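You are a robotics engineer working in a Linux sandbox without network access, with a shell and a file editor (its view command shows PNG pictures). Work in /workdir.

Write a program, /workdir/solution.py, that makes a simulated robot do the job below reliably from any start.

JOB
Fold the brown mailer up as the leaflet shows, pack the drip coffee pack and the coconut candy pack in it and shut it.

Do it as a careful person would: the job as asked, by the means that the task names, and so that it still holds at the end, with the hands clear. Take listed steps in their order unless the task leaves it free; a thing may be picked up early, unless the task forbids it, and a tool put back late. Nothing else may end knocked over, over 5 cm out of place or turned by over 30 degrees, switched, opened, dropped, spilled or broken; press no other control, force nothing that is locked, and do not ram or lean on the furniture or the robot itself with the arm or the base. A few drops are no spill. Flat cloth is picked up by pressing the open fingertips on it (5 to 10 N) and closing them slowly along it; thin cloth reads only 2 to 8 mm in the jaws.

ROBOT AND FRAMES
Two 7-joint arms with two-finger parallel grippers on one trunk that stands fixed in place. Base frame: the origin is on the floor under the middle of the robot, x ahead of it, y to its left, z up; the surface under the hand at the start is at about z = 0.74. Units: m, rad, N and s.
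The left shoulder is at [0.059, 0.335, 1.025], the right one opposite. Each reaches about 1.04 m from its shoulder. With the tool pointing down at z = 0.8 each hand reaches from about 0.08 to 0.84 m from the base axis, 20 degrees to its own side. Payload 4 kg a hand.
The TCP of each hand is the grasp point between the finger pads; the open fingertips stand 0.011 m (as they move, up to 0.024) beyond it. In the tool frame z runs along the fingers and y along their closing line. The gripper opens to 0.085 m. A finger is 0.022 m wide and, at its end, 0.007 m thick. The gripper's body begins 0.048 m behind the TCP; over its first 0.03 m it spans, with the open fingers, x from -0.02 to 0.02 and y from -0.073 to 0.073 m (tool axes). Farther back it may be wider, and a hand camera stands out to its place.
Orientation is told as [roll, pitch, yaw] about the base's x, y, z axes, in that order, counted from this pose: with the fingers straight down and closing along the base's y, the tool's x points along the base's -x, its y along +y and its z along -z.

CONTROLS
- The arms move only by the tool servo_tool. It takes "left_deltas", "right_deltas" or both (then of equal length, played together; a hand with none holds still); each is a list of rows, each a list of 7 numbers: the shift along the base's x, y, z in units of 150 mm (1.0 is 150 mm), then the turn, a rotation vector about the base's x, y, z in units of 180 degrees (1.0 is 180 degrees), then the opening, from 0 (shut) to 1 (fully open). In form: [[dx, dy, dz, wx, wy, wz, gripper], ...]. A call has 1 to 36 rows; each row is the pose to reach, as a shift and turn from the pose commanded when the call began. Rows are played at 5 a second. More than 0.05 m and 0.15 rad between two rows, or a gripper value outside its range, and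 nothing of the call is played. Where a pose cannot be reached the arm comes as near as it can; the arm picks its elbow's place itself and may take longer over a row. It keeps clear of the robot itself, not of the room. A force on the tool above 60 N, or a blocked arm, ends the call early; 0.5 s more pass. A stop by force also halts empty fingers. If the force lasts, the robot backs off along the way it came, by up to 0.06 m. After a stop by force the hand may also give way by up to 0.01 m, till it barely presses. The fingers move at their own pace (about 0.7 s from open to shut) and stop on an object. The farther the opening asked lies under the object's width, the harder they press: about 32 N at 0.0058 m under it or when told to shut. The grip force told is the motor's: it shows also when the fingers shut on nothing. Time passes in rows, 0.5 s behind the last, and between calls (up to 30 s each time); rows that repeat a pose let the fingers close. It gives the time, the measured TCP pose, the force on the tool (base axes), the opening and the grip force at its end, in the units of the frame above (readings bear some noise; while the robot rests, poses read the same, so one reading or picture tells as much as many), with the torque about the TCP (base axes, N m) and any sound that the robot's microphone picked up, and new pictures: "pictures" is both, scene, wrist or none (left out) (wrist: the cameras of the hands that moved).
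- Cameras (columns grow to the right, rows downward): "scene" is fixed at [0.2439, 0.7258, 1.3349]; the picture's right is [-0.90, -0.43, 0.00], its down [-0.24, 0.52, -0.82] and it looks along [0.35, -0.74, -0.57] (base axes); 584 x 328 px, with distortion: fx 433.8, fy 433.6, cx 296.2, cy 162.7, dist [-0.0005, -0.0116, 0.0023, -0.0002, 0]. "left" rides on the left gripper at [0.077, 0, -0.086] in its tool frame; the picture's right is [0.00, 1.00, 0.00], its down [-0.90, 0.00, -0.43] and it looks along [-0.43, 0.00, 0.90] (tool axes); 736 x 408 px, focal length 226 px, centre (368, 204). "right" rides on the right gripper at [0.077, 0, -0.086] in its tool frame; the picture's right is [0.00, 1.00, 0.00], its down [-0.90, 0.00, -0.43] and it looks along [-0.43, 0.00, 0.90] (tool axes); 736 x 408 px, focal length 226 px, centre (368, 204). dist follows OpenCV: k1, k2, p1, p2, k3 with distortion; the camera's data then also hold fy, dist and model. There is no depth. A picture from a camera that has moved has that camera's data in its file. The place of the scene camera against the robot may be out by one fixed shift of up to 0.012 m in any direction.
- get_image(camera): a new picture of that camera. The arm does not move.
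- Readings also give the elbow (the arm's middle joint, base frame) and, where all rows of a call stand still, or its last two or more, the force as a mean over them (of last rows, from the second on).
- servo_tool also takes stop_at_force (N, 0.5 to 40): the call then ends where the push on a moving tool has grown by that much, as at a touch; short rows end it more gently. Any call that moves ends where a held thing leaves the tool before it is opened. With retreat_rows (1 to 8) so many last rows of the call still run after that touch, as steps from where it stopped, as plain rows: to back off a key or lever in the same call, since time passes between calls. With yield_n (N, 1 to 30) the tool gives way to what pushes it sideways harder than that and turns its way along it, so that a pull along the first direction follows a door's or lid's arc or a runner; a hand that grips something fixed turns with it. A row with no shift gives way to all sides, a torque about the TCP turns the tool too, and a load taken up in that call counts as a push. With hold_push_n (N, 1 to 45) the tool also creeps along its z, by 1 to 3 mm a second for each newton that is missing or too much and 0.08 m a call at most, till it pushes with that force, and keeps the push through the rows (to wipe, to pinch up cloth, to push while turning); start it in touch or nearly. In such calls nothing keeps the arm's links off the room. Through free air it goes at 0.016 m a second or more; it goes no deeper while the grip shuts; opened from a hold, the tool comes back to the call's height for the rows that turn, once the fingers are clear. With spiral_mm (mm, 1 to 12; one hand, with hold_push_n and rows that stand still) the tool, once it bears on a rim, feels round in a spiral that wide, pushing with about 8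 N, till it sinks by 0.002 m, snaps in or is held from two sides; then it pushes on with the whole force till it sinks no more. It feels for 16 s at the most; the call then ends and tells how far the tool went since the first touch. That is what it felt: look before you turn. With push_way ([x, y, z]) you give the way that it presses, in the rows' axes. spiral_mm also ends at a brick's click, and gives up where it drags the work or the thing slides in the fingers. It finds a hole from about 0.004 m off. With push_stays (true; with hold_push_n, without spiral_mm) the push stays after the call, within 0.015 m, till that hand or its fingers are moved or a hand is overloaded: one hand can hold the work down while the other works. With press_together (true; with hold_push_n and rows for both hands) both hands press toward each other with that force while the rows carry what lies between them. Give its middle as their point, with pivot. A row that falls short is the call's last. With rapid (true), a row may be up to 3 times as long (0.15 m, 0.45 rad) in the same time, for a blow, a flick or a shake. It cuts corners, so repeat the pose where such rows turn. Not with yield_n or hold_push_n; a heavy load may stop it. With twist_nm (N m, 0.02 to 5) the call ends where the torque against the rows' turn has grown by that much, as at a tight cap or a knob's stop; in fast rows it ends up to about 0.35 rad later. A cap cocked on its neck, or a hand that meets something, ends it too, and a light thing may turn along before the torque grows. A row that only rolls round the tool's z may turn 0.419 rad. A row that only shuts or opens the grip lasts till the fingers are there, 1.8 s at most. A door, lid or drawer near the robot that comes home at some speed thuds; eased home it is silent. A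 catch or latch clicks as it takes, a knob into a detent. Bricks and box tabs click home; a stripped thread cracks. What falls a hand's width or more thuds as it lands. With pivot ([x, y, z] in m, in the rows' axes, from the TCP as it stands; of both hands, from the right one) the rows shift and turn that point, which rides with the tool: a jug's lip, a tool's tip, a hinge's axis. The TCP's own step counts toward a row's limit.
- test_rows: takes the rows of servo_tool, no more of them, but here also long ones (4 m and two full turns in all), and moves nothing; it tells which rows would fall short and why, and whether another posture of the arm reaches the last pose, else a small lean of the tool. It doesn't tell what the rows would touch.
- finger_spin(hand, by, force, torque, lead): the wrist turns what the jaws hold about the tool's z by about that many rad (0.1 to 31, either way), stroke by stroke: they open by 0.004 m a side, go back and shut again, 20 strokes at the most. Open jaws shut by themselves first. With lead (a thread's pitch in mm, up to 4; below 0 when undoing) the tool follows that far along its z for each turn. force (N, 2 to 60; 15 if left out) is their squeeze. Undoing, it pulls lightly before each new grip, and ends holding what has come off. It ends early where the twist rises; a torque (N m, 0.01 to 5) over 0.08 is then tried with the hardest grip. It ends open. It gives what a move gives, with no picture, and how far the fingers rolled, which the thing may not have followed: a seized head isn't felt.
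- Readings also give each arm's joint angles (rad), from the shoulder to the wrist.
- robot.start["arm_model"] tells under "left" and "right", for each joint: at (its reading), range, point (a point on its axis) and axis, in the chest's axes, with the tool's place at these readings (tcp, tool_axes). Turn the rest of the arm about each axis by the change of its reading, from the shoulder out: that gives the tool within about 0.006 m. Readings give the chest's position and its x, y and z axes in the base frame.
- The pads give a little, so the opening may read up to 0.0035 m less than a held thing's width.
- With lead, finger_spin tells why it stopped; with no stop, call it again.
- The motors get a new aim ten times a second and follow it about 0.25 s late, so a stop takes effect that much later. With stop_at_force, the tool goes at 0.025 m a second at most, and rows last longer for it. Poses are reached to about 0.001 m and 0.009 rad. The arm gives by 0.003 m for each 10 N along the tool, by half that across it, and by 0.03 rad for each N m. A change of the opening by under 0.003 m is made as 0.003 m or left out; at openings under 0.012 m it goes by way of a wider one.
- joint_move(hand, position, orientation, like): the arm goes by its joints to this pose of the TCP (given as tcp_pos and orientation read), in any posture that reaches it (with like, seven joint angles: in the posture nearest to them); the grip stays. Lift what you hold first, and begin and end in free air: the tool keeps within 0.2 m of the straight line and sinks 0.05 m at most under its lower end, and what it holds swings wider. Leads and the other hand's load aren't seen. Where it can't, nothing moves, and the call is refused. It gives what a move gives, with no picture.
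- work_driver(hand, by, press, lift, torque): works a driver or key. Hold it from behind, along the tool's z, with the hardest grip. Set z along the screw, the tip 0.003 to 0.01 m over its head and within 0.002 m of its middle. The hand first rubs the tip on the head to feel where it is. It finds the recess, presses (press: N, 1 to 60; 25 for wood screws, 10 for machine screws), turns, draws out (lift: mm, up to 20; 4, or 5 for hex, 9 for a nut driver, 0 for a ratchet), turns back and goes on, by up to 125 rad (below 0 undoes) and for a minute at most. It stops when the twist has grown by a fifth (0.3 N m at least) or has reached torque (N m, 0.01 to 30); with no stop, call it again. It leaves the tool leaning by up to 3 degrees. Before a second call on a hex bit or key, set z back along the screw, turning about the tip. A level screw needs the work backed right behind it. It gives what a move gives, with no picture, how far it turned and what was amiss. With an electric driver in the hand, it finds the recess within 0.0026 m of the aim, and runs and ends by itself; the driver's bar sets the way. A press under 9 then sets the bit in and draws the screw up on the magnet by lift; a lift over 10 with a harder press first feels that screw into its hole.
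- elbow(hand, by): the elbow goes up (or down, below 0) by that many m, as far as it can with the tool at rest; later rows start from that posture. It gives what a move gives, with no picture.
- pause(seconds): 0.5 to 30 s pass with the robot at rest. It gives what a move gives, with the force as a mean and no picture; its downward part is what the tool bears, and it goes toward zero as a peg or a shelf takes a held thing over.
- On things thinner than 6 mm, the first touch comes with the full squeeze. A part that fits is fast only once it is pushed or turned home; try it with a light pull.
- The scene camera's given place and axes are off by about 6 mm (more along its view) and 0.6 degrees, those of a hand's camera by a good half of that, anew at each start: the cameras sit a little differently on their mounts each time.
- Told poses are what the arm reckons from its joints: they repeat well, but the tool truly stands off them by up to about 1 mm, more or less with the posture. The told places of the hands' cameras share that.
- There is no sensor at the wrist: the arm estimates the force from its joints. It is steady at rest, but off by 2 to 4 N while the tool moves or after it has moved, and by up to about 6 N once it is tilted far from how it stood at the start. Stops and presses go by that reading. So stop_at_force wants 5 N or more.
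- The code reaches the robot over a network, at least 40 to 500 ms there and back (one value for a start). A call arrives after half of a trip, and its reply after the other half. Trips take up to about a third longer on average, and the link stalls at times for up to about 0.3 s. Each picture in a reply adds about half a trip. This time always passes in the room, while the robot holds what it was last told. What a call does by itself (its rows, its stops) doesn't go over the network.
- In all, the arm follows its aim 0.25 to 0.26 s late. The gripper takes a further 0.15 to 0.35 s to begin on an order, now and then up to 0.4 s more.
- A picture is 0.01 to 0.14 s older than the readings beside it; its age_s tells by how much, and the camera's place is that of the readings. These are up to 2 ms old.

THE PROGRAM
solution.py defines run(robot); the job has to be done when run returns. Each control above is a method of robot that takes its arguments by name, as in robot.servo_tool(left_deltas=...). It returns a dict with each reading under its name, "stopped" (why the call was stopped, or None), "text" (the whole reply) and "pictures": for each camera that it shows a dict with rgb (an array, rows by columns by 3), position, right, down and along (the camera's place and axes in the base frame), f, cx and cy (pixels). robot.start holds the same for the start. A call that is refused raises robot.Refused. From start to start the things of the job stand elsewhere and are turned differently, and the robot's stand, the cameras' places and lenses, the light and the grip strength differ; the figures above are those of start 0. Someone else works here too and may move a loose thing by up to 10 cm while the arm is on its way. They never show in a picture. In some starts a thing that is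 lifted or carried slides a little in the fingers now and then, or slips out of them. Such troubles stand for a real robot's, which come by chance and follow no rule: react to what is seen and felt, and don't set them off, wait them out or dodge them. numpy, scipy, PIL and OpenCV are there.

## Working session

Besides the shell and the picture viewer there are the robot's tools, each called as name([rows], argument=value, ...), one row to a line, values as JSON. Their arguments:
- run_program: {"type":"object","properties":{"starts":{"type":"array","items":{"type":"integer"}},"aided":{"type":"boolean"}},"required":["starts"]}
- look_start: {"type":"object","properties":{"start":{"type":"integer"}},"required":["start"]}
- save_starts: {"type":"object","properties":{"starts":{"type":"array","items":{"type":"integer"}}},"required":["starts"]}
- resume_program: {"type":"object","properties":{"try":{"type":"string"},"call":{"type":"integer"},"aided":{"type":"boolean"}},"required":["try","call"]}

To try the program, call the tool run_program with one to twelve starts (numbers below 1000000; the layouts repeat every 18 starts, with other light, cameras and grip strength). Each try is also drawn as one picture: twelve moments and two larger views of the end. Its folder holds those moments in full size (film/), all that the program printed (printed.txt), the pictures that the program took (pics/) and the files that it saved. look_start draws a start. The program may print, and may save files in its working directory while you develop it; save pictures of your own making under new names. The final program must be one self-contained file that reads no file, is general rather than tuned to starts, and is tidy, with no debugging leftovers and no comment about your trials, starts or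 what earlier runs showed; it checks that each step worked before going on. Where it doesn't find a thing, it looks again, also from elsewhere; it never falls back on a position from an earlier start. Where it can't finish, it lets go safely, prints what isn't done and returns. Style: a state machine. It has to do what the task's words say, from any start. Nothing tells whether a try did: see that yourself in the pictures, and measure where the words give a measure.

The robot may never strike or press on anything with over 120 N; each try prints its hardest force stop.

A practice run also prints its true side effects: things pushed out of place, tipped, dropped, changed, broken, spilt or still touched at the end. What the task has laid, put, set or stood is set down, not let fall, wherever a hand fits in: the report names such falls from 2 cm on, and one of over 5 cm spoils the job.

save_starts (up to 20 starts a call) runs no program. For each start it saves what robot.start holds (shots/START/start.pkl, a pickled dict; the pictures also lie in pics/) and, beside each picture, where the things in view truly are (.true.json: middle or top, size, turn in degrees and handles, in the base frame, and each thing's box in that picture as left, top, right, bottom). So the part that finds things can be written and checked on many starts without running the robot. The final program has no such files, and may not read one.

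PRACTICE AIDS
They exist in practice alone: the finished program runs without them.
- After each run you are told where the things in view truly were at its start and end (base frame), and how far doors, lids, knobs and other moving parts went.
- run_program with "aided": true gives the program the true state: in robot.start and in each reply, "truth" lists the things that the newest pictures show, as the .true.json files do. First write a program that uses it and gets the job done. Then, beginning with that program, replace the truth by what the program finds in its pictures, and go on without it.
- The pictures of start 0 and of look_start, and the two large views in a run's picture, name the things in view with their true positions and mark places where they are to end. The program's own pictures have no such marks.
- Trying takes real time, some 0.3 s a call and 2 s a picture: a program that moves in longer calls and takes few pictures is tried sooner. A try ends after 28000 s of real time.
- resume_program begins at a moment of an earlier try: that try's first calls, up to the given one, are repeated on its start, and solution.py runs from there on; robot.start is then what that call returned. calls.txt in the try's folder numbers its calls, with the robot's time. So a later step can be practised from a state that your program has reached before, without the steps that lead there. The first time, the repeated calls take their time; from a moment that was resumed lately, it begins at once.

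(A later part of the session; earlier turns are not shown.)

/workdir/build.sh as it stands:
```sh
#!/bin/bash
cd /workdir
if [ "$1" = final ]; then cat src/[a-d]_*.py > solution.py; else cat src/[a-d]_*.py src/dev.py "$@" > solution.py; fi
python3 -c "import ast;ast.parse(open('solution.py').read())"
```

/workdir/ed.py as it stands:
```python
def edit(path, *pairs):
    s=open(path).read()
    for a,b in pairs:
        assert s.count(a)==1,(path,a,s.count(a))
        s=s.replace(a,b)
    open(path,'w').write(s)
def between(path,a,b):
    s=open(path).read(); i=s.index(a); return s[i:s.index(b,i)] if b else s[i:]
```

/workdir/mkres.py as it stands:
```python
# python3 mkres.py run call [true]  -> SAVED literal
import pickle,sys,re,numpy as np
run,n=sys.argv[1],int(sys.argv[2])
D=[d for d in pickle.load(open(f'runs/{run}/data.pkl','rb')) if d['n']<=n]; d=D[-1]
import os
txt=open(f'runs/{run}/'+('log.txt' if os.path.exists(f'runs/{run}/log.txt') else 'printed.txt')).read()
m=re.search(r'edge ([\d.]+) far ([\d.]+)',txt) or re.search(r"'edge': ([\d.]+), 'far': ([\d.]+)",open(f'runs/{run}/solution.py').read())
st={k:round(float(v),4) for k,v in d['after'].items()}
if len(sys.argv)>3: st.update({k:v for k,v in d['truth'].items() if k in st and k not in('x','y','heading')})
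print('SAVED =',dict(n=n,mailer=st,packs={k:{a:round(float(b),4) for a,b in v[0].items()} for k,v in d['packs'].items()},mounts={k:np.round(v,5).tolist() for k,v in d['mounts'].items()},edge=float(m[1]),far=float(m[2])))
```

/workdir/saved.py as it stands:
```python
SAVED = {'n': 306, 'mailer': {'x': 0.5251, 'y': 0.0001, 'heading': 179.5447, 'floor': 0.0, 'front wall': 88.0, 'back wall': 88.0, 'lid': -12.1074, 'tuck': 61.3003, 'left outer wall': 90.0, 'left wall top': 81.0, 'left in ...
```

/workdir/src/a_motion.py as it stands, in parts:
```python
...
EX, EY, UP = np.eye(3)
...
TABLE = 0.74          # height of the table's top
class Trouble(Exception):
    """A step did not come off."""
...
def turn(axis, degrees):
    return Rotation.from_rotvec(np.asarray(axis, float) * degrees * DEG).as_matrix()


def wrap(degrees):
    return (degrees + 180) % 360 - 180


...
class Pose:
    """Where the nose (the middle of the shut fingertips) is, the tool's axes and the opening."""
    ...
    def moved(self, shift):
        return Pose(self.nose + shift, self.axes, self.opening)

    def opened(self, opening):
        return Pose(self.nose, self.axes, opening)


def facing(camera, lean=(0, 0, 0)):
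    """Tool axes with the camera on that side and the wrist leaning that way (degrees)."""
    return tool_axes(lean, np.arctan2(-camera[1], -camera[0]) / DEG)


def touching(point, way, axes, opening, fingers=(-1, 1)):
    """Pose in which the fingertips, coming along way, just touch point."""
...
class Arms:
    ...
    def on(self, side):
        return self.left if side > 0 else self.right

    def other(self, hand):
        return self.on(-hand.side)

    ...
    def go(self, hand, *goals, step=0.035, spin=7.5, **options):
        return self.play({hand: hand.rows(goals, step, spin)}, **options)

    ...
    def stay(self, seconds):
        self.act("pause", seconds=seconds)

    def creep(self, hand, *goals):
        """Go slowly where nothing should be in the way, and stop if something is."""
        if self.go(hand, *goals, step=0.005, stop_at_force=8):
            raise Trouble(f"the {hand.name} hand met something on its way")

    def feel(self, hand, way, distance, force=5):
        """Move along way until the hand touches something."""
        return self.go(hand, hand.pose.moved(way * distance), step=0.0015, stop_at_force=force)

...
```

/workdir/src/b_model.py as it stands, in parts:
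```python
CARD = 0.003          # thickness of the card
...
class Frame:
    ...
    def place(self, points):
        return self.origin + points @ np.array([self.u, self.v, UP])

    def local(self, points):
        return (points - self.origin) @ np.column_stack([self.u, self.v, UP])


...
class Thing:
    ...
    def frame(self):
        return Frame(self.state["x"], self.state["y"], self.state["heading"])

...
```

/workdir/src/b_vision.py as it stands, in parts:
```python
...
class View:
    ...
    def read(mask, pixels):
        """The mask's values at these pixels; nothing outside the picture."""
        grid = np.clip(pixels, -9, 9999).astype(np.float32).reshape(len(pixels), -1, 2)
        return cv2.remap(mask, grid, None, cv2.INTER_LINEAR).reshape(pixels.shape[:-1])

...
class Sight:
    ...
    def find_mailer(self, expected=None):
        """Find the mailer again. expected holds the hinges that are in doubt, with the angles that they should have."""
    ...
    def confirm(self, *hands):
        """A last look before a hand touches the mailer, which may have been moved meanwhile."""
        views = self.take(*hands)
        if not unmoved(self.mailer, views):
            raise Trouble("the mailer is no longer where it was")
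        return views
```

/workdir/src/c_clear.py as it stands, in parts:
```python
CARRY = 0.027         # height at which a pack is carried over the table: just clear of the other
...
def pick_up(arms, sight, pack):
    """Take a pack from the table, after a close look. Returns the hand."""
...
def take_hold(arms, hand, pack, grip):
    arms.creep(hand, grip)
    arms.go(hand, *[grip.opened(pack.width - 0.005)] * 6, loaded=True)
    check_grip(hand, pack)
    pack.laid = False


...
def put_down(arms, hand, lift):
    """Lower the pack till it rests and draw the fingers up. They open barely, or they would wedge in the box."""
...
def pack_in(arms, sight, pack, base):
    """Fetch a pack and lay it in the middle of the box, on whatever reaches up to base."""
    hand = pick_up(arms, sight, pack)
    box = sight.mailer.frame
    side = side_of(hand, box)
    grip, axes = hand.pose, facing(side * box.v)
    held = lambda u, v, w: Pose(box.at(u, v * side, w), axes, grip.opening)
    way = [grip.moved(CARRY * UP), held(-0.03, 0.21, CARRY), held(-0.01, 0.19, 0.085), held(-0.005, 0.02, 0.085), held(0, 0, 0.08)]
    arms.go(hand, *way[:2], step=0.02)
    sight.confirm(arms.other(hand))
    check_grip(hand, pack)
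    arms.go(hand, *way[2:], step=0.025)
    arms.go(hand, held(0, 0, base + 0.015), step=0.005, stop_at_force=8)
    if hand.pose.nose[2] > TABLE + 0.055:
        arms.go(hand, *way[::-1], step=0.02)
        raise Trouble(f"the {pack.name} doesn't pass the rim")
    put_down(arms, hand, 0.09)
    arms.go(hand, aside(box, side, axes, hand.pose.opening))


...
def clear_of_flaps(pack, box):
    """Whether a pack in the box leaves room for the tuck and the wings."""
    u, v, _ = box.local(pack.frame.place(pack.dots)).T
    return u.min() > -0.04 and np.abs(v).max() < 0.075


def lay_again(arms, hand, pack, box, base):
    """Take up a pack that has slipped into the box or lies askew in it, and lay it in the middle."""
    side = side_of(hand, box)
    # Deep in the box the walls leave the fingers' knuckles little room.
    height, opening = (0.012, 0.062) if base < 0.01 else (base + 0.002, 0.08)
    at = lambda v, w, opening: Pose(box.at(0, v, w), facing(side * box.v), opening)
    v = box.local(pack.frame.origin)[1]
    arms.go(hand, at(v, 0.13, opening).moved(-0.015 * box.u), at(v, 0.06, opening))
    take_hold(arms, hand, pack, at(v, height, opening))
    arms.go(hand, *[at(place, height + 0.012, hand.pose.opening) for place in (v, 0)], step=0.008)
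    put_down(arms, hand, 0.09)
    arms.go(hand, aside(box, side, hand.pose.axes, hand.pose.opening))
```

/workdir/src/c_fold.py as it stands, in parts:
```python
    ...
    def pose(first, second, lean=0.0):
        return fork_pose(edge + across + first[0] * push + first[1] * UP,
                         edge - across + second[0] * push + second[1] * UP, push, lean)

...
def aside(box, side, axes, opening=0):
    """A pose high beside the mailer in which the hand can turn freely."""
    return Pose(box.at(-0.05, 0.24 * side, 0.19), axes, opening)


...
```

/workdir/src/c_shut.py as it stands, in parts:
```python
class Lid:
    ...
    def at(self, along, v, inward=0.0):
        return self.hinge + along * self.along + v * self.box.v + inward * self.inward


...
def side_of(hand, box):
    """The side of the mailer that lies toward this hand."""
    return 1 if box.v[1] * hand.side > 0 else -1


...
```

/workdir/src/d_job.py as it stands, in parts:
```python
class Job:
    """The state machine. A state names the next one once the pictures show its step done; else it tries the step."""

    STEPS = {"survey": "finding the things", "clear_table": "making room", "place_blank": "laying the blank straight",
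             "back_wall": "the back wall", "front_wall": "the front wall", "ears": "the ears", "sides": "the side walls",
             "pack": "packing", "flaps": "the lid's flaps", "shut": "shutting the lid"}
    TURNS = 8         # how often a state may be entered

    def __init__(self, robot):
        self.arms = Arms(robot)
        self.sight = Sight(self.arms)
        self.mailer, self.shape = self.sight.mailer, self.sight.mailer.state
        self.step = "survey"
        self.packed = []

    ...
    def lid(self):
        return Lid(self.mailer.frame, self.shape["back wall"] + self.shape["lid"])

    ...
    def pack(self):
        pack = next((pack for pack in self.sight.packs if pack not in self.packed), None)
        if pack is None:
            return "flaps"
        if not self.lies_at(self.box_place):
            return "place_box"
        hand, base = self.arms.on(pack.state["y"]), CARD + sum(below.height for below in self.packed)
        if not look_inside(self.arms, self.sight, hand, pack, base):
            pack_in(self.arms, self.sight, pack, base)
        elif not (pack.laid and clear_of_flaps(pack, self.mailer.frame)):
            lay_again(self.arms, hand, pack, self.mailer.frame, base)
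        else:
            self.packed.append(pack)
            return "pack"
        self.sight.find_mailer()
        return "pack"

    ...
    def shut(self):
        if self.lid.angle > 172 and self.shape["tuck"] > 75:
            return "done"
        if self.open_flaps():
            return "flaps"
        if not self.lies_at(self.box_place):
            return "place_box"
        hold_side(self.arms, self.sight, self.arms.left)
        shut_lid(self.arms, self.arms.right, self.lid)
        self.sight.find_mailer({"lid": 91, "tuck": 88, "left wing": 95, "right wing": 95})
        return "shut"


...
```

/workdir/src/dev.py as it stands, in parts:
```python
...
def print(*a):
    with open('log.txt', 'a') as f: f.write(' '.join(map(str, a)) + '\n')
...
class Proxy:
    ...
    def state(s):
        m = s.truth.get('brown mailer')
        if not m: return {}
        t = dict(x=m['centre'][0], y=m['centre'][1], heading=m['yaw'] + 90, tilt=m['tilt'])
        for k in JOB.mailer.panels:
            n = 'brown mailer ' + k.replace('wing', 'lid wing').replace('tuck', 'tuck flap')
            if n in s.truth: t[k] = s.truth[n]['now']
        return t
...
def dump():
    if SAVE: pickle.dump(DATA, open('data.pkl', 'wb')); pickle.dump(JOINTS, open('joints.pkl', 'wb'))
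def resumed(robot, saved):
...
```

```bash
cd /workdir && cat runs/062_start47/log.txt | cut -c1-220
```

```text
#307 hold_side:1385 l[-26.6, -110.2, 113.3] o34.8 F[2, 2, 0] F=90 B=89 lid=-14 T=61 Lo=90 Lt=81 Li=98 Lbe=90 Lw=103 Ro=90 Rt=81 Ri=99 Rbe=90 Rw=102 @0.525,0.001,180
#308 creep:251 l[-26.2, -89.7, 83.9] o34.8 F[2, 1, 0]
#309 press_down:997 l[-26.1, -90.2, 76.7] o34.8 F[1, 2, 0] Lfe=90
#310 press_down:1002 l[-27.2, -89.8, 75.5] o35.2 F[0, 2, 23] Rt=90 Ri=90
#312 shut_lid:1414 r[83.6, -7.6, 227.5] o38.7 F[1, 1, 1] Rt=93 Ri=88
#313 shut_lid:1415 r[72.1, -8.3, 175.0] o42.5 F[2, -2, 3] lid=-10 T=104
#314 drive:1419 r[6.2, -7.8, 156.7] o42.0 F[0, -2, 3] B=91 lid=20 T=100
#315 drive:1419 r[-22.7, -5.3, 122.1] o47.3 F[-1, 0, 7] lid=43
#316 drive:1419 r[-21.9, -2.5, 96.6] o51.7 F[-3, -3, 9] lid=56 T=112
#317 drive:1419 r[-19.7, -1.3, 85.3] o56.3 F[-5, -2, 8] B=90 lid=62 T=115
#318 drive:1419 r[-20.4, -1.3, 79.7] o57.6 F[-4, -6, 10] lid=67
#319 drive:1419 r[-17.1, -1.1, 70.7] o68.9 F[4, -5, 15] lid=71 Rt=95 Ri=85 Rw=112
#320 drive:1419 r[-23.2, -2.4, 60.8] o76.3 F[8, 4, 10] B=91 lid=76 T=101
#321 drive:1419 r[-29.1, -7.0, 62.0] o75.2 F[1, 0, 2]
#322 drive:1419 r[-33.1, -10.8, 54.8] o80.3 F[7, 1, 7]
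#323 shut_lid:1436 l[-52.9, -239.1, 175.9] o0.0 F[2, 2, -2] lid=82 T=97 Rw=102 @0.527,0.001,181
#324 shut_lid:1437 r[-36.2, -9.2, 40.8] o78.8 F[-2, 0, 2] lid=91 T=88
#326 shut_lid:1439 r[-36.5, -8.7, 90.4] o77.2 F[0, 1, -3]
#327 shut_lid:1440 r[-41.9, 242.2, 189.8] o0.0 F[-1, -2, -2]
#328 look_in:693 l[-1.5, -188.8, 289.6] o0.0 F[0, 0, 0] r[4.8, 190.6, 288.8] o0.0 F[0, 1, 0]
[shut look] #330 t=888 (0.529,0.000,181) err 1.9,-1.0,-0.4 Rfe=90/90 ELBOW 1.04 [520   1]
```

```bash
cd /workdir && cat >> src/c_shut.py <<'E'


def press_lid(arms, sight, hand):
    """Press the front of a lid whose tuck is in. True if it went down to the rim of the walls."""
    box = sight.mailer.frame
    side = side_of(hand, box)
    over = Pose(box.at(-0.035, 0, 0.105), facing(side * box.v), 0)
    arms.go(hand, over.moved(0.06 * UP), over)
    sight.confirm(arms.other(hand))
    borne = arms.feel(hand, -UP, 0.05, force=10)
    home = borne and hand.pose.nose[2] < TABLE + 0.068
    arms.stay(10)
    arms.go(hand, over, step=0.005)
    arms.go(hand, aside(box, side, over.axes))
    return home
E
python3 - <<'E'
from ed import *
edit('src/d_job.py',
('''        if self.lid.angle > 172 and self.shape["tuck"] > 75:
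            return "done"
''','''        if self.lid.angle > 165 and self.shape["tuck"] > 75:
            return "press_shut"
'''),
('''        self.sight.find_mailer({"lid": 91, "tuck": 88, "left wing": 95, "right wing": 95})
        return "shut"
''','''        self.sight.find_mailer(self.SHUT)
        return "shut"

    def press_shut(self):
        home = press_lid(self.arms, self.sight, self.arms.right)
        self.sight.find_mailer(self.SHUT)
        return "done" if home and self.lid.angle > 176 else "shut"
'''),
('''    TURNS = 8 ''','''    SHUT = {"lid": 91, "tuck": 88, "left wing": 95, "right wing": 95}
    TURNS = 8 '''))
E
cat > t3.py <<'E'
def run(robot):
    global TRACE
    job = resumed(robot, SAVED); job.step = 'shut'; TRACE = True
    job.run()
E
python3 mkres.py 061_start47 330 > saved.py; ./build.sh saved.py t3.py
```

```text
(no output)
```

resume_program(try="061_start47", call=330, aided=true)

```text
start 47: the program ran to its end; ended at 916 s after 9 calls; force stops 0; side effects: none; picture: runs/063_start47/film.png
truly, at the start (base frame, m): brown mailer middle [0.631, -0.049, 0.741], turned 29.0 degrees; drip coffee pack middle [0.672, 0.296, 0.749], turned -8.0 degrees; brown mailer inside top [0.629, -0.045, 0.743], turned 29.0 degrees; coconut candy pack middle [0.665, -0.368, 0.749], turned 74.0 degrees; brown mailer left inner wall middle [0.456, -0.145, 0.741], turned to 0.0 degrees (shut 90.0, open 0.0); brown mailer left front ear middle [0.568, -0.188, 0.741], turned to -0.0 degrees (shut 90.0, open 0.0); brown mailer tuck flap middle [0.499, 0.189, 0.741], turned to -0.0 degrees (shut 90.0, open 0.0); brown mailer left wall top middle [0.486, -0.129, 0.741], turned to 0.0 degrees (shut 90.0, open 0.0);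 brown mailer left lid wing middle [0.444, 0.06, 0.741], turned to 0.0 degrees (shut 90.0, open 0.0); brown mailer lid middle [0.541, 0.113, 0.741], turned to -0.0 degrees (shut 90.0, open 0.0); brown mailer left outer wall middle [0.517, -0.112, 0.741], turned to 0.0 degrees (shut 90.0, open 0.0); brown mailer left back ear middle [0.479, -0.028, 0.741], turned to 0.0 degrees (shut 90.0, open 0.0); brown mailer back wall middle [0.586, 0.033, 0.741], turned to -0.0 degrees (shut 90.0, open 0.0); brown mailer right lid wing middle [0.637, 0.167, 0.741], turned to 0.0 degrees (shut 90.0, open 0.0); brown mailer front wall middle [0.676, -0.13, 0.741], turned to 0.0 degrees (shut 90.0, open 0.0); brown mailer right back ear middle [0.693, 0.091, 0.741], turned to 0.0 degrees (shut 90.0, open 0.0)
truly, at the end (base frame, m): brown mailer left wall top middle [0.54, -0.093, 0.805], turned to 80.9 degrees (shut 90.0, open 0.0); brown mailer right wall top middle [0.526, 0.097, 0.804], turned to 94.5 degrees (shut 90.0, open 0.0); brown mailer right outer wall middle [0.526, 0.1, 0.773], turned to 89.6 degrees (shut 90.0, open 0.0); brown mailer right lid wing middle [0.527, 0.084, 0.779], turned to 101.9 degrees (shut 90.0, open 0.0); brown mailer left outer wall middle [0.54, -0.096, 0.773], turned to 89.6 degrees (shut 90.0, open 0.0); brown mailer left lid wing middle [0.539, -0.08, 0.779], turned to 102.9 degrees (shut 90.0, open 0.0); brown mailer left inner wall middle [0.54, -0.089, 0.775], turned to 98.4 degrees (shut 90.0, open 0.0); brown mailer right inner wall middle [0.527, 0.093, 0.773], turned to 84.8 degrees (shut 90.0, open 0.0); brown mailer lid middle [0.533, 0.002, 0.802], turned to 91.1 degrees (shut 90.0, open 0.0); brown mailer front wall middle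 [0.595, 0.007, 0.773], turned to 89.3 degrees (shut 90.0, open 0.0); brown mailer back wall middle [0.473, -0.002, 0.773], turned to 91.1 degrees (shut 90.0, open 0.0)
truly, parts that move: brown mailer left inner wall turns from 90 (shut) to 0 (open) degrees: 0 at the start, 0 to 98.4 on the way, 98.4 at the end; brown mailer left front ear turns from 90 (shut) to 0 (open) degrees: -0 at the start, -0 to -0 on the way, -0 at the end; brown mailer tuck flap turns from 90 (shut) to 0 (open) degrees: -0 at the start, -0 to 115.2 on the way, 88.5 at the end; brown mailer left wall top turns from 90 (shut) to 0 (open) degrees: 0 at the start, 0 to 80.9 on the way, 80.9 at the end; brown mailer left lid wing turns from 90 (shut) to 0 (open) degrees: 0 at the start, 0 to 103.2 on the way, 102.9 at the end; brown mailer lid turns from 90 (shut) to 0 (open) degrees: -0 at the start, -13.7 to 91.1 on the way, 91.1 at the end; brown mailer left outer wall turns from 90 (shut) to 0 (open) degrees: 0 at the start, 0 to 89.6 on the way, 89.6 at the end; brown mailer left back ear turns from 90 (shut) to 0 (open) degrees: 0 at the start, 0 to 0 on the way, 0 at the end
```

```bash
cd /workdir && cat runs/063_start47/log.txt | cut -c1-220
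```

```text
#331 press_lid:1448 r[-37.9, 0.6, 104.9] o0.0 F[-1, -1, -1] F=90 B=91 lid=85 T=94 Lo=90 Lt=81 Li=98 Lw=103 Ro=90 Rt=94 Rw=102 @0.533,0.002,184
[shut confirm 742] #332 t=890 (0.535,0.001,184) err 2.2,-0.6,-0.1 T=94/88 Lfe=90/90 Lbe=90/90 Ri=99/99 Rfe=90/90 Rbe=90/90 [237   5]
#333 press_lid:1450 r[-37.3, 1.4, 62.0] o0.0 F[0, -2, 2] lid=91 T=88
#335 press_lid:1453 r[-36.5, 0.1, 104.5] o0.0 F[1, -1, -3]
#336 press_lid:1454 r[-51.0, 240.9, 190.1] o0.0 F[0, -3, 0]
#337 look_in:693 l[-14.9, -188.4, 289.8] o0.0 F[2, 1, -1] r[10.7, 190.7, 290.0] o0.0 F[-1, 1, -2]
[shut look] #339 t=915 (0.535,0.002,184) err 2.4,-0.4,-0.2 Ri=85/99 [482   0]
The mailer is folded, packed and shut.
```

```bash
cd /workdir; grep -n -E "sides look|pack look|inside" runs/061_start50/log.txt | cut -c1-120
```

```text
16:[sides look] #161 t=465 (0.501,-0.000,180) err 0.7,-0.2,0.1 F=89/87 B=87/87 Lo=90/88 Lt=81/80 Li=98/99 Lbe=90/77 [487
18:[sides look] #196 t=547 (0.501,-0.000,180) err 0.4,0.6,-0.1 Ro=90/86 Rt=83/75 Ri=97/100 Rbe=90/81 [472  17]
25:[pack look] #214 t=585 (0.502,-0.000,180) err 0.8,0.8,-0.1 B=89/88 [465  15]
26:   inside coco (0.499,-0.000,90) err [-3.  1.] 1 [3. 0.] True
34:[pack look] #235 t=632 (0.502,-0.000,180) err 0.6,1.0,-0.1 [433  16]
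35:   inside drip (0.502,0.000,90) err [-0.  0.] -0 [-0. -0.] True
```

```bash
cd /workdir && cat > t3.py <<'E'
DROPS = {'green': (-0.007, 0.035, 0.085), 'brown': (-0.005, 0.02, 0.085)}
_pack_in = pack_in
def pack_in(arms, sight, pack, base):
    if pack.colour not in DROPS: return _pack_in(arms, sight, pack, base)
    where = DROPS.pop(pack.colour)
    hand = pick_up(arms, sight, pack)
    box = sight.mailer.frame
    side = side_of(hand, box)
    grip, axes = hand.pose, facing(side * box.v)
    held = lambda u, v, w: Pose(box.at(u, v * side, w), axes, grip.opening)
    arms.go(hand, grip.moved(CARRY * UP), held(-0.03, 0.21, CARRY), held(-0.01, 0.19, 0.085), held(*where), step=0.02)
    hand.carries = None
    arms.go(hand, *[hand.pose.opened(pack.width + 0.006)] * 5)
    raise Trouble('released early (practice)')
def run(robot):
    global TRACE
    job = resumed(robot, SAVED); job.step = 'pack'
    job.flaps = lambda: 'done'
    try: job.run()
    except Exception:
        import traceback; print(traceback.format_exc())
    finally: dump()
E
python3 mkres.py 061_start50 196 > saved.py; ./build.sh saved.py t3.py
```

```text
(no output)
```

resume_program(try="061_start50", call=196, aided=true)

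```text
start 50: the program ran to its end; ended at 756 s after 94 calls; force stops 0; side effects: gift coffee was dropped, not set down; drip coffee pack was let fall 6 cm into its place; picture: runs/064_start50/film.png
truly, at the start (base frame, m): brown mailer middle [0.57, 0.0, 0.741], turned -5.0 degrees; drip coffee pack middle [0.733, 0.417, 0.749], turned 97.0 degrees; brown mailer inside top [0.571, 0.004, 0.743], turned -5.0 degrees; coconut candy pack middle [0.597, -0.249, 0.749], turned -33.0 degrees; brown mailer front wall middle [0.562, -0.093, 0.741], turned to 0.0 degrees (shut 90.0, open 0.0); brown mailer left front ear middle [0.44, -0.08, 0.741], turned to -0.0 degrees (shut 90.0, open 0.0); brown mailer right front ear middle [0.684, -0.103, 0.741], turned to -0.0 degrees (shut 90.0, open 0.0); brown mailer left lid wing middle [0.477, 0.195, 0.741], turned to 0.0 degrees (shut 90.0, open 0.0); brown mailer left outer wall middle [0.441, 0.012, 0.741], turned to -0.0 degrees (shut 90.0, open 0.0); brown mailer tuck flap middle [0.595, 0.271, 0.741], turned to -0.0 degrees (shut 90.0, open 0.0); brown mailer left wall top middle [0.406, 0.015, 0.741], turned to 0.0 degrees (shut 90.0, open 0.0); brown mailer lid middle [0.587, 0.183, 0.741], turned to -0.0 degrees (shut 90.0, open 0.0); brown mailer left back ear middle [0.457, 0.102, 0.741], turned to 0.0 degrees (shut 90.0, open 0.0); brown mailer left inner wall middle [0.372, 0.018, 0.741], turned to 0.0 degrees (shut 90.0, open 0.0); brown mailer right outer wall middle [0.7, -0.012, 0.741], turned to 0.0 degrees (shut 90.0, open 0.0); brown mailer back wall middle [0.579, 0.093, 0.741], turned to -0.0 degrees (shut 90.0, open 0.0)
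truly, at the end (base frame, m): brown mailer middle [0.491, 0.0, 0.741], turned 89.0 degrees; drip coffee pack middle [0.496, 0.002, 0.77], turned -91.0 degrees; brown mailer inside top [0.487, 0.0, 0.743], turned 89.0 degrees; coconut candy pack middle [0.493, 0.001, 0.752], turned -90.0 degrees; brown mailer right lid wing middle [0.415, 0.112, 0.864], turned to -0.0 degrees (shut 90.0, open 0.0); brown mailer right wall top middle [0.492, 0.096, 0.805], turned to 82.6 degrees (shut 90.0, open 0.0); brown mailer left lid wing middle [0.413, -0.109, 0.864], turned to -0.0 degrees (shut 90.0, open 0.0); brown mailer right outer wall middle [0.492, 0.099, 0.773], turned to 89.6 degrees (shut 90.0, open 0.0); brown mailer right inner wall middle [0.492, 0.092, 0.774], turned to 96.7 degrees (shut 90.0, open 0.0); brown mailer tuck flap middle [0.393, 0.001, 0.948], turned to -0.7 degrees (shut 90.0, open 0.0); brown mailer left wall top middle [0.49, -0.095, 0.805], turned to 81.3 degrees (shut 90.0, open 0.0); brown mailer lid middle [0.414, 0.001, 0.863], turned to -12.9 degrees (shut 90.0, open 0.0); brown mailer left outer wall middle [0.49, -0.098, 0.773], turned to 89.6 degrees (shut 90.0, open 0.0); brown mailer left inner wall middle [0.49, -0.091, 0.775], turned to 98.0 degrees (shut 90.0, open 0.0); brown mailer left front ear middle [0.524, -0.095, 0.772], turned to 89.5 degrees (shut 90.0, open 0.0); brown mailer front wall middle [0.553, 0.0, 0.773], turned to 89.4 degrees (shut 90.0, open 0.0)
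truly, parts that move: brown mailer front wall turns from 90 (shut) to 0 (open) degrees: 0 at the start, 0 to 153.4 on the way, 89.4 at the end; brown mailer left front ear turns from 90 (shut) to 0 (open) degrees: -0 at the start, -53.7 to 152.3 on the way, 89.5 at the end; brown mailer right front ear turns from 90 (shut) to 0 (open) degrees: -0 at the start, -53.7 to 150.9 on the way, 89.5 at the end; brown mailer left lid wing turns from 90 (shut) to 0 (open) degrees: 0 at the start, 0 to 0 on the way, -0 at the end; brown mailer left outer wall turns from 90 (shut) to 0 (open) degrees: -0 at the start, -0 to 90.4 on the way, 89.6 at the end; brown mailer tuck flap turns from 90 (shut) to 0 (open) degrees: -0 at the start, -0.7 to 3.1 on the way, -0.7 at the end; brown mailer left wall top turns from 90 (shut) to 0 (open) degrees: 0 at the start, 0 to 98.2 on the way, 81.3 at the end; brown mailer lid turns from 90 (shut) to 0 (open) degrees: -0 at the start, -26.4 to 10.3 on the way, -12.9 at the end
```

```bash
cd /workdir && cat runs/064_start50/log.txt | cut -c1-200
```

```text
   coco (0.698,-0.264,147) err [-0. -0.] 0 [110  26] 
   grip 49.7 14.4
packing: released early (practice)
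  #209 true coco [0.698, -0.264, 0.749] -> [0.508, -0.036, 0.752] yaw -33->-86 tilt 0
[pack look] #210 t=576 (0.501,-0.000,180) err 0.4,0.7,-0.1 F=89/88 B=89/88 lid=-11/-9 Lo=90/90 Lt=81/81 Li=98/99 Lfe=90/90 Lbe=90/90 Ro=90/90 Rt=83/81 Ri=97/99 Rfe=90/90 Rbe=90/90 [434  16]
   inside coco (0.508,-0.036,-84) err [0. 0.] 2 [-7. 35.] False
   grip 45.1 2.2
packing: the coconut candy pack isn't between the fingers
[pack look] #221 t=599 (0.500,0.000,180) err 0.3,1.2,-0.2 [426  17]
   inside coco (0.506,-0.035,-86) err [-1.  0.] -0 [-6. 35.] False
   grip 46.3 1.3
packing: the coconut candy pack isn't between the fingers
[pack look] #232 t=625 (0.499,0.000,180) err 0.4,0.4,0.7 [454  19]
   inside coco (0.504,-0.034,-89) err [-3.  1.] 0 [-5. 34.] False
   grip 45.6 3.6
packing: the coconut candy pack isn't between the fingers
  #241 true coco [0.507, -0.035, 0.752] -> [0.503, -0.034, 0.752] yaw -89->-90 tilt 0
[pack look] #242 t=649 (0.498,0.000,179) err 0.7,0.4,0.5 [487  17]
   inside coco (0.502,-0.034,-87) err [-1.  0.] 3 [-5. 34.] False
   grip 49.7 13.3
   grip 49.7 13.0
  #254 true coco [0.503, -0.034, 0.752] -> [0.498, 0.0, 0.752] yaw -90->-90 tilt 0
[pack look] #255 t=676 (0.496,-0.000,179) err 1.2,-0.0,0.3 [459  18]
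   inside coco (0.498,0.000,89) err [0. 0.] -1 [-2. -0.] True
   drip (0.734,0.417,96) err [1. 0.] -1 [186   0] 
   grip 51.1 13.4
packing: released early (practice)
  #273 true drip [0.733, 0.417, 0.749] -> [0.503, 0.021, 0.77] yaw 97->-91 tilt 0
[pack look] #274 t=722 (0.496,0.001,179) err 0.9,0.6,0.2 [444  20]
   inside drip (0.503,0.020,89) err [ 0. -1.] 0 [ -7. -19.] False
   grip 51.1 13.4
   grip 51.1 13.9
  #286 true drip [0.503, 0.021, 0.77] -> [0.496, 0.002, 0.77] yaw -91->-91 tilt 0
  #286 true coco [0.498, 0.0, 0.752] -> [0.493, 0.001, 0.752] yaw -90->-90 tilt 0
[pack look] #287 t=750 (0.491,0.001,180) err 0.3,1.1,0.6 [456  18]
   inside drip (0.496,0.003,90) err [0. 1.] 1 [-5. -1.] True
The mailer is folded, packed and shut.
```

```bash
cd /workdir
python3 - <<'E'
from ed import *
s=open('src/c_clear.py').read()
i=s.index('def lay_again')
s=s[:i]+'''def slide_to_middle(arms, hand, pack, box):
    """Slide and turn a pack on the floor of the box, both fingertips on its top."""
    askew = wrap(2 * (pack.state["heading"] - box.heading - 90)) / 2
    on_top = lambda frame, askew, above: touching(frame.at(0, 0, CARD + pack.height + above), -UP, turn(UP, askew) @ facing(-box.u), 0.035)
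    arms.go(hand, on_top(pack.frame, askew, 0.11).moved(-0.015 * box.u), on_top(pack.frame, askew, 0.05))
    arms.creep(hand, on_top(pack.frame, askew, 0.005))
    arms.go(hand, on_top(pack.frame, askew, -0.005), on_top(box, 0, -0.005), on_top(box, 0, 0.005), step=0.002, spin=2, loaded=True)
    arms.go(hand, on_top(box, 0, 0.11), aside(box, side_of(hand, box), hand.pose.axes))


def lay_again(arms, hand, pack, box, base):
    """Take up a pack that has slipped into the box or lies askew in it, and lay it in the middle."""
    side = side_of(hand, box)
    v = box.local(pack.frame.origin)[1]
    height, opening = base + 0.002, 0.08
    if base < 0.01:
        # Deep in the box the walls leave the fingers' knuckles room only in the very middle.
        height, opening = 0.012, 0.062
        if np.abs(box.local(pack.frame.place(pack.dots))[:, 0]).max() > opening / 2:
            return slide_to_middle(arms, hand, pack, box)
    at = lambda v, w, opening: Pose(box.at(0, v, w), facing(side * box.v), opening)
    arms.go(hand, at(v, 0.13, opening).moved(-0.015 * box.u), at(v, 0.06, opening))
    take_hold(arms, hand, pack, at(v, height, opening))
    arms.go(hand, *[at(place, height + lift, hand.pose.opening) for place, lift in ((v, 0.04), (0, 0.04), (0, 0.012))], step=0.008)
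    put_down(arms, hand, 0.09)
    arms.go(hand, aside(box, side, hand.pose.axes, hand.pose.opening))
'''
open('src/c_clear.py','w').write(s)
edit('t3.py',("(-0.007, 0.035, 0.085)","(-0.016, 0.025, 0.085)"),("held(*where), step","Pose(held(*where).nose, turn(UP, 10) @ axes, grip.opening), step"),("(-0.005, 0.02, 0.085)","(-0.003, 0.005, 0.085)"))
E
./build.sh saved.py t3.py
```

```text
(no output)
```

resume_program(try="061_start50", call=196, aided=true)

```text
start 50: the program ran to its end; ended at 765 s after 84 calls; force stops 0; side effects: gift candy was dropped, not set down; coconut candy pack was let fall 7 cm into its place; picture: runs/065_start50/film.png
truly, at the start (base frame, m): brown mailer middle [0.57, 0.0, 0.741], turned -5.0 degrees; drip coffee pack middle [0.733, 0.417, 0.749], turned 97.0 degrees; brown mailer inside top [0.571, 0.004, 0.743], turned -5.0 degrees; coconut candy pack middle [0.597, -0.249, 0.749], turned -33.0 degrees; brown mailer front wall middle [0.562, -0.093, 0.741], turned to 0.0 degrees (shut 90.0, open 0.0); brown mailer left front ear middle [0.44, -0.08, 0.741], turned to -0.0 degrees (shut 90.0, open 0.0); brown mailer right front ear middle [0.684, -0.103, 0.741], turned to -0.0 degrees (shut 90.0, open 0.0); brown mailer left lid wing middle [0.477, 0.195, 0.741], turned to 0.0 degrees (shut 90.0, open 0.0); brown mailer left outer wall middle [0.441, 0.012, 0.741], turned to -0.0 degrees (shut 90.0, open 0.0); brown mailer tuck flap middle [0.595, 0.271, 0.741], turned to -0.0 degrees (shut 90.0, open 0.0); brown mailer left wall top middle [0.406, 0.015, 0.741], turned to 0.0 degrees (shut 90.0, open 0.0); brown mailer lid middle [0.587, 0.183, 0.741], turned to -0.0 degrees (shut 90.0,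 open 0.0); brown mailer left back ear middle [0.457, 0.102, 0.741], turned to 0.0 degrees (shut 90.0, open 0.0); brown mailer left inner wall middle [0.372, 0.018, 0.741], turned to 0.0 degrees (shut 90.0, open 0.0); brown mailer right outer wall middle [0.7, -0.012, 0.741], turned to 0.0 degrees (shut 90.0, open 0.0); brown mailer back wall middle [0.579, 0.093, 0.741], turned to -0.0 degrees (shut 90.0, open 0.0)
truly, at the end (base frame, m): brown mailer middle [0.481, 0.02, 0.741], turned 88.0 degrees; drip coffee pack middle [0.733, 0.417, 0.749], turned 97.0 degrees; brown mailer inside top [0.477, 0.02, 0.743], turned 88.0 degrees; coconut candy pack middle [0.496, -0.006, 0.752], turned -81.0 degrees; brown mailer right lid wing middle [0.411, 0.133, 0.864], turned to -0.0 degrees (shut 90.0, open 0.0); brown mailer left lid wing middle [0.402, -0.088, 0.864], turned to -0.0 degrees (shut 90.0, open 0.0); brown mailer tuck flap middle [0.389, 0.023, 0.949], turned to -0.7 degrees (shut 90.0, open 0.0); brown mailer left wall top middle [0.477, -0.075, 0.805], turned to 81.2 degrees (shut 90.0, open 0.0); brown mailer right wall top middle [0.484, 0.115, 0.805], turned to 82.6 degrees (shut 90.0, open 0.0); brown mailer lid middle [0.407, 0.022, 0.863], turned to -11.0 degrees (shut 90.0, open 0.0); brown mailer left outer wall middle [0.477, -0.079, 0.773], turned to 89.6 degrees (shut 90.0, open 0.0); brown mailer right outer wall middle [0.485, 0.118, 0.773], turned to 89.6 degrees (shut 90.0, open 0.0); brown mailer left inner wall middle [0.477, -0.072, 0.775], turned to 98.0 degrees (shut 90.0, open 0.0); brown mailer right inner wall middle [0.484, 0.111, 0.774], turned to 96.7 degrees (shut 90.0, open 0.0); brown mailer back wall middle [0.419, 0.022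, 0.773], turned to 89.4 degrees (shut 90.0, open 0.0); brown mailer front wall middle [0.543, 0.017, 0.773], turned to 89.4 degrees (shut 90.0, open 0.0)
truly, parts that move: brown mailer front wall turns from 90 (shut) to 0 (open) degrees: 0 at the start, 0 to 89.4 on the way, 89.4 at the end; brown mailer left front ear turns from 90 (shut) to 0 (open) degrees: -0 at the start, -0 to -0 on the way, -0 at the end; brown mailer right front ear turns from 90 (shut) to 0 (open) degrees: -0 at the start, -0 to 89.5 on the way, 89.5 at the end; brown mailer left lid wing turns from 90 (shut) to 0 (open) degrees: 0 at the start, 0 to 0 on the way, -0 at the end; brown mailer left outer wall turns from 90 (shut) to 0 (open) degrees: -0 at the start, -0 to 89.6 on the way, 89.6 at the end; brown mailer tuck flap turns from 90 (shut) to 0 (open) degrees: -0 at the start, -0.7 to -0 on the way, -0.7 at the end; brown mailer left wall top turns from 90 (shut) to 0 (open) degrees: 0 at the start, 0 to 81.2 on the way, 81.2 at the end; brown mailer lid turns from 90 (shut) to 0 (open) degrees: -0 at the start, -11.1 to -0 on the way, -11 at the end
```

```bash
cd /workdir && cat runs/065_start50/log.txt | cut -c1-140
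```

```text
   coco (0.698,-0.265,147) err [-0. -1.] 0 [112  27] 
   grip 49.7 14.6
packing: released early (practice)
  #209 true coco [0.698, -0.264, 0.749] -> [0.518, -0.026, 0.752] yaw -33->-78 tilt 0
[pack look] #210 t=578 (0.502,0.000,180) err 0.7,1.1,-0.1 F=89/88 B=89/88 lid=-11/-9 Lo=90/90 Lt=81/81 Li=98/99 Lfe=90/90 Lbe=90/90 Ro=90/90
   inside coco (0.517,-0.026,-77) err [-1.  0.] 1 [-16.  26.] False
[pack look] #220 t=606 (0.499,0.002,180) err 0.2,0.2,-0.3 [469  18]
   inside coco (0.514,-0.024,-77) err [-1. -0.] 2 [-15.  26.] False
  #229 true coco [0.515, -0.024, 0.752] -> [0.512, -0.021, 0.752] yaw -79->-79 tilt 0
[pack look] #230 t=632 (0.496,0.005,179) err 0.1,0.9,0.4 [484  16]
   inside coco (0.510,-0.021,-77) err [-2.  0.] 2 [-14.  26.] False
  #239 true coco [0.512, -0.021, 0.752] -> [0.509, -0.018, 0.752] yaw -79->-79 tilt 0
[pack look] #240 t=660 (0.493,0.008,179) err 0.2,0.5,0.2 [461  23]
   inside coco (0.507,-0.019,-78) err [-2. -1.] 1 [-14.  26.] False
  #249 true coco [0.509, -0.018, 0.752] -> [0.505, -0.015, 0.752] yaw -79->-80 tilt 0
[pack look] #250 t=686 (0.490,0.011,179) err 1.1,1.2,-0.2 [495  18]
   inside coco (0.504,-0.014,-78) err [-1.  1.] 2 [-14.  25.] False
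  #259 true coco [0.505, -0.015, 0.752] -> [0.502, -0.012, 0.752] yaw -80->-80 tilt 0
[pack look] #260 t=711 (0.487,0.014,179) err 0.4,1.0,0.5 [467  18]
   inside coco (0.501,-0.013,-80) err [-1. -1.] -0 [-14.  27.] False
  #269 true coco [0.502, -0.012, 0.752] -> [0.499, -0.008, 0.752] yaw -80->-80 tilt 0
[pack look] #270 t=739 (0.484,0.018,178) err 1.0,1.1,0.3 [486  20]
   inside coco (0.498,-0.008,-79) err [-1. -0.] 1 [-14.  26.] False
[pack look] #280 t=764 (0.481,0.020,178) err 0.4,0.4,0.1 [470  20]
Not done: packing, the lid's flaps, shutting the lid
```

```bash
cd /workdir
python3 - <<'E'
from ed import *
s=open('src/c_clear.py').read()
i=s.index('def slide_to_middle')
s=s[:i]+'''def within_grasp(pack, box, base):
    """Deep in the box the walls leave the fingers' knuckles room only near the middle."""
    return base > 0.01 or abs(box.local(pack.frame.origin)[0]) < 0.008


def lay_again(arms, hand, pack, box, base):
    """Take up a pack that has slipped into the box or lies askew in it, and lay it in the middle."""
    side = side_of(hand, box)
    height, opening = (base + 0.002, 0.08) if base > 0.01 else (0.012, 0.062)
    at = lambda v, w, opening: Pose(box.at(0, v, w), facing(side * box.v), opening)
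    v = box.local(pack.frame.origin)[1]
    arms.go(hand, at(v, 0.13, opening).moved(-0.015 * box.u), at(v, 0.06, opening))
    take_hold(arms, hand, pack, at(v, height, opening))
    arms.go(hand, *[at(place, height + lift, hand.pose.opening) for place, lift in ((v, 0.04), (0, 0.04), (0, 0.012))], step=0.008)
    put_down(arms, hand, 0.09)
    arms.go(hand, aside(box, side, hand.pose.axes, hand.pose.opening))
'''
open('src/c_clear.py','w').write(s)
edit('src/c_clear.py',("held(-0.01, 0.19, 0.085), held(-0.005, 0.02, 0.085), held(0, 0, 0.08)]","held(-0.01, 0.19, 0.085), held(0, 0.1, 0.085), held(0, 0, 0.082)]"))
edit('src/d_job.py',('''        hand, base = self.arms.on(pack.state["y"]), CARD + sum(below.height for below in self.packed)
''','''        hand, box = self.arms.on(pack.state["y"]), self.mailer.frame
        base = CARD + sum(below.height for below in self.packed)
'''),('''        elif not (pack.laid and clear_of_flaps(pack, self.mailer.frame)):
            lay_again(self.arms, hand, pack, self.mailer.frame, base)
''','''        elif not clear_of_flaps(pack, box) or (not pack.laid and within_grasp(pack, box, base)):
            lay_again(self.arms, hand, pack, box, base)
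'''))
edit('t3.py',("(-0.016, 0.025, 0.085)","(0, 0.005, 0.085)"),("Pose(held(*where).nose, turn(UP, 10) @ axes, grip.opening), step","held(0, 0.1, 0.085), held(*where), step"),("(-0.003, 0.005, 0.085)","(0, 0.005, 0.085)"))
E
./build.sh saved.py t3.py
```

```text
(no output)
```

resume_program(try="061_start50", call=196, aided=true)

```text
start 50: the program ran to its end; ended at 707 s after 71 calls; force stops 0; side effects: gift candy was dropped, not set down; coconut candy pack was let fall 7 cm into its place; picture: runs/066_start50/film.png
truly, at the start (base frame, m): brown mailer middle [0.57, 0.0, 0.741], turned -5.0 degrees; drip coffee pack middle [0.733, 0.417, 0.749], turned 97.0 degrees; brown mailer inside top [0.571, 0.004, 0.743], turned -5.0 degrees; coconut candy pack middle [0.597, -0.249, 0.749], turned -33.0 degrees; brown mailer front wall middle [0.562, -0.093, 0.741], turned to 0.0 degrees (shut 90.0, open 0.0); brown mailer left front ear middle [0.44, -0.08, 0.741], turned to -0.0 degrees (shut 90.0, open 0.0); brown mailer right front ear middle [0.684, -0.103, 0.741], turned to -0.0 degrees (shut 90.0, open 0.0); brown mailer left lid wing middle [0.477, 0.195, 0.741], turned to 0.0 degrees (shut 90.0, open 0.0); brown mailer left outer wall middle [0.441, 0.012, 0.741], turned to -0.0 degrees (shut 90.0, open 0.0); brown mailer tuck flap middle [0.595, 0.271, 0.741], turned to -0.0 degrees (shut 90.0, open 0.0); brown mailer left wall top middle [0.406, 0.015, 0.741], turned to 0.0 degrees (shut 90.0, open 0.0); brown mailer lid middle [0.587, 0.183, 0.741], turned to -0.0 degrees (shut 90.0, open 0.0); brown mailer left back ear middle [0.457, 0.102, 0.741], turned to 0.0 degrees (shut 90.0, open 0.0); brown mailer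 left inner wall middle [0.372, 0.018, 0.741], turned to 0.0 degrees (shut 90.0, open 0.0); brown mailer right outer wall middle [0.7, -0.012, 0.741], turned to 0.0 degrees (shut 90.0, open 0.0); brown mailer back wall middle [0.579, 0.093, 0.741], turned to -0.0 degrees (shut 90.0, open 0.0)
truly, at the end (base frame, m): brown mailer middle [0.496, 0.0, 0.741], turned 90.0 degrees; drip coffee pack middle [0.501, -0.001, 0.77], turned -90.0 degrees; brown mailer inside top [0.492, 0.0, 0.743], turned 90.0 degrees; coconut candy pack middle [0.498, 0.001, 0.752], turned -85.0 degrees; brown mailer right lid wing middle [0.419, 0.11, 0.864], turned to -0.0 degrees (shut 90.0, open 0.0); brown mailer right wall top middle [0.496, 0.095, 0.805], turned to 82.6 degrees (shut 90.0, open 0.0); brown mailer left lid wing middle [0.42, -0.111, 0.864], turned to -0.0 degrees (shut 90.0, open 0.0); brown mailer right outer wall middle [0.496, 0.098, 0.773], turned to 89.6 degrees (shut 90.0, open 0.0); brown mailer right inner wall middle [0.496, 0.091, 0.774], turned to 96.7 degrees (shut 90.0, open 0.0); brown mailer tuck flap middle [0.399, 0.0, 0.948], turned to -0.7 degrees (shut 90.0, open 0.0); brown mailer left wall top middle [0.496, -0.095, 0.805], turned to 81.2 degrees (shut 90.0, open 0.0); brown mailer lid middle [0.42, 0.0, 0.863], turned to -12.7 degrees (shut 90.0, open 0.0); brown mailer left outer wall middle [0.496, -0.099, 0.773], turned to 89.6 degrees (shut 90.0, open 0.0); brown mailer left inner wall middle [0.496, -0.092, 0.775], turned to 98.0 degrees (shut 90.0, open 0.0); brown mailer front wall middle [0.558, 0.0, 0.773], turned to 89.4 degrees (shut 90.0, open 0.0); brown mailer left front ear middle [0.531, -0.095, 0.772], turned to 89.5 degrees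 (shut 90.0, open 0.0)
truly, parts that move: brown mailer front wall turns from 90 (shut) to 0 (open) degrees: 0 at the start, 0 to 89.4 on the way, 89.4 at the end; brown mailer left front ear turns from 90 (shut) to 0 (open) degrees: -0 at the start, -0 to 89.5 on the way, 89.5 at the end; brown mailer right front ear turns from 90 (shut) to 0 (open) degrees: -0 at the start, -0 to 89.5 on the way, 89.5 at the end; brown mailer left lid wing turns from 90 (shut) to 0 (open) degrees: 0 at the start, 0 to 0 on the way, -0 at the end; brown mailer left outer wall turns from 90 (shut) to 0 (open) degrees: -0 at the start, -0 to 89.6 on the way, 89.6 at the end; brown mailer tuck flap turns from 90 (shut) to 0 (open) degrees: -0 at the start, -0.7 to -0 on the way, -0.7 at the end; brown mailer left wall top turns from 90 (shut) to 0 (open) degrees: 0 at the start, 0 to 81.2 on the way, 81.2 at the end; brown mailer lid turns from 90 (shut) to 0 (open) degrees: -0 at the start, -13 to -0 on the way, -12.7 at the end
```

```bash
cd /workdir && cat runs/066_start50/log.txt | cut -c1-140
```

```text
   coco (0.698,-0.265,147) err [-0. -1.] 0 [110  26] 
   grip 49.7 14.9
packing: released early (practice)
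  #209 true coco [0.698, -0.264, 0.749] -> [0.501, -0.006, 0.752] yaw -33->-86 tilt 0
[pack look] #210 t=577 (0.501,0.001,180) err 0.5,1.5,-0.2 F=89/88 B=89/88 lid=-11/-9 Lo=90/90 Lt=81/81 Li=98/99 Lfe=90/90 Lbe=90/90 Ro=90/90
   inside coco (0.502,-0.005,-87) err [1. 1.] -1 [-1.  6.] False
packing: the right hand met something on its way
[pack look] #219 t=597 (0.501,0.000,180) err 0.5,1.4,-0.2 [511  16]
   inside coco (0.499,-0.007,-85) err [-1. -1.] 1 [1. 7.] False
   grip 51.1 22.3
   grip 51.1 22.5
  #231 true coco [0.5, -0.006, 0.752] -> [0.5, 0.0, 0.752] yaw -86->-86 tilt 0
[pack look] #232 t=626 (0.500,-0.000,180) err 0.9,0.9,-0.1 [474  18]
   inside coco (0.500,0.001,-86) err [-0.  1.] 0 [ 0. -1.] True
   drip (0.734,0.417,97) err [ 1. -0.] -0 [181   0] 
   grip 51.1 14.4
packing: released early (practice)
  #250 true drip [0.733, 0.417, 0.749] -> [0.5, 0.005, 0.77] yaw 97->-91 tilt 0
[pack look] #251 t=672 (0.500,0.000,180) err 1.0,1.0,-0.1 [449  15]
   inside drip (0.499,0.006,90) err [-1.  1.] 1 [ 1. -6.] False
   grip 51.1 15.0
   grip 51.1 14.9
  #263 true drip [0.5, 0.005, 0.77] -> [0.501, -0.001, 0.77] yaw -91->-90 tilt 0
[pack look] #264 t=700 (0.497,0.001,180) err 0.6,0.7,0.4 [471  22]
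   inside drip (0.500,-0.002,-90) err [-1. -1.] 0 [-4.  3.] True
The mailer is folded, packed and shut.
```

```bash
cd /workdir
python3 - <<'E'
from ed import *
edit('src/c_clear.py',('''    arms.go(hand, *[at(place, height + lift, hand.pose.opening) for place, lift in ((v, 0.04), (0, 0.04), (0, 0.012))], step=0.008)
''','''    arms.go(hand, *[at(place, w, hand.pose.opening) for place, w in ((v, 0.085), (0, 0.085), (0, height + 0.012))], step=0.008)
'''))
E
./build.sh saved.py t3.py
```

```text
(no output)
```

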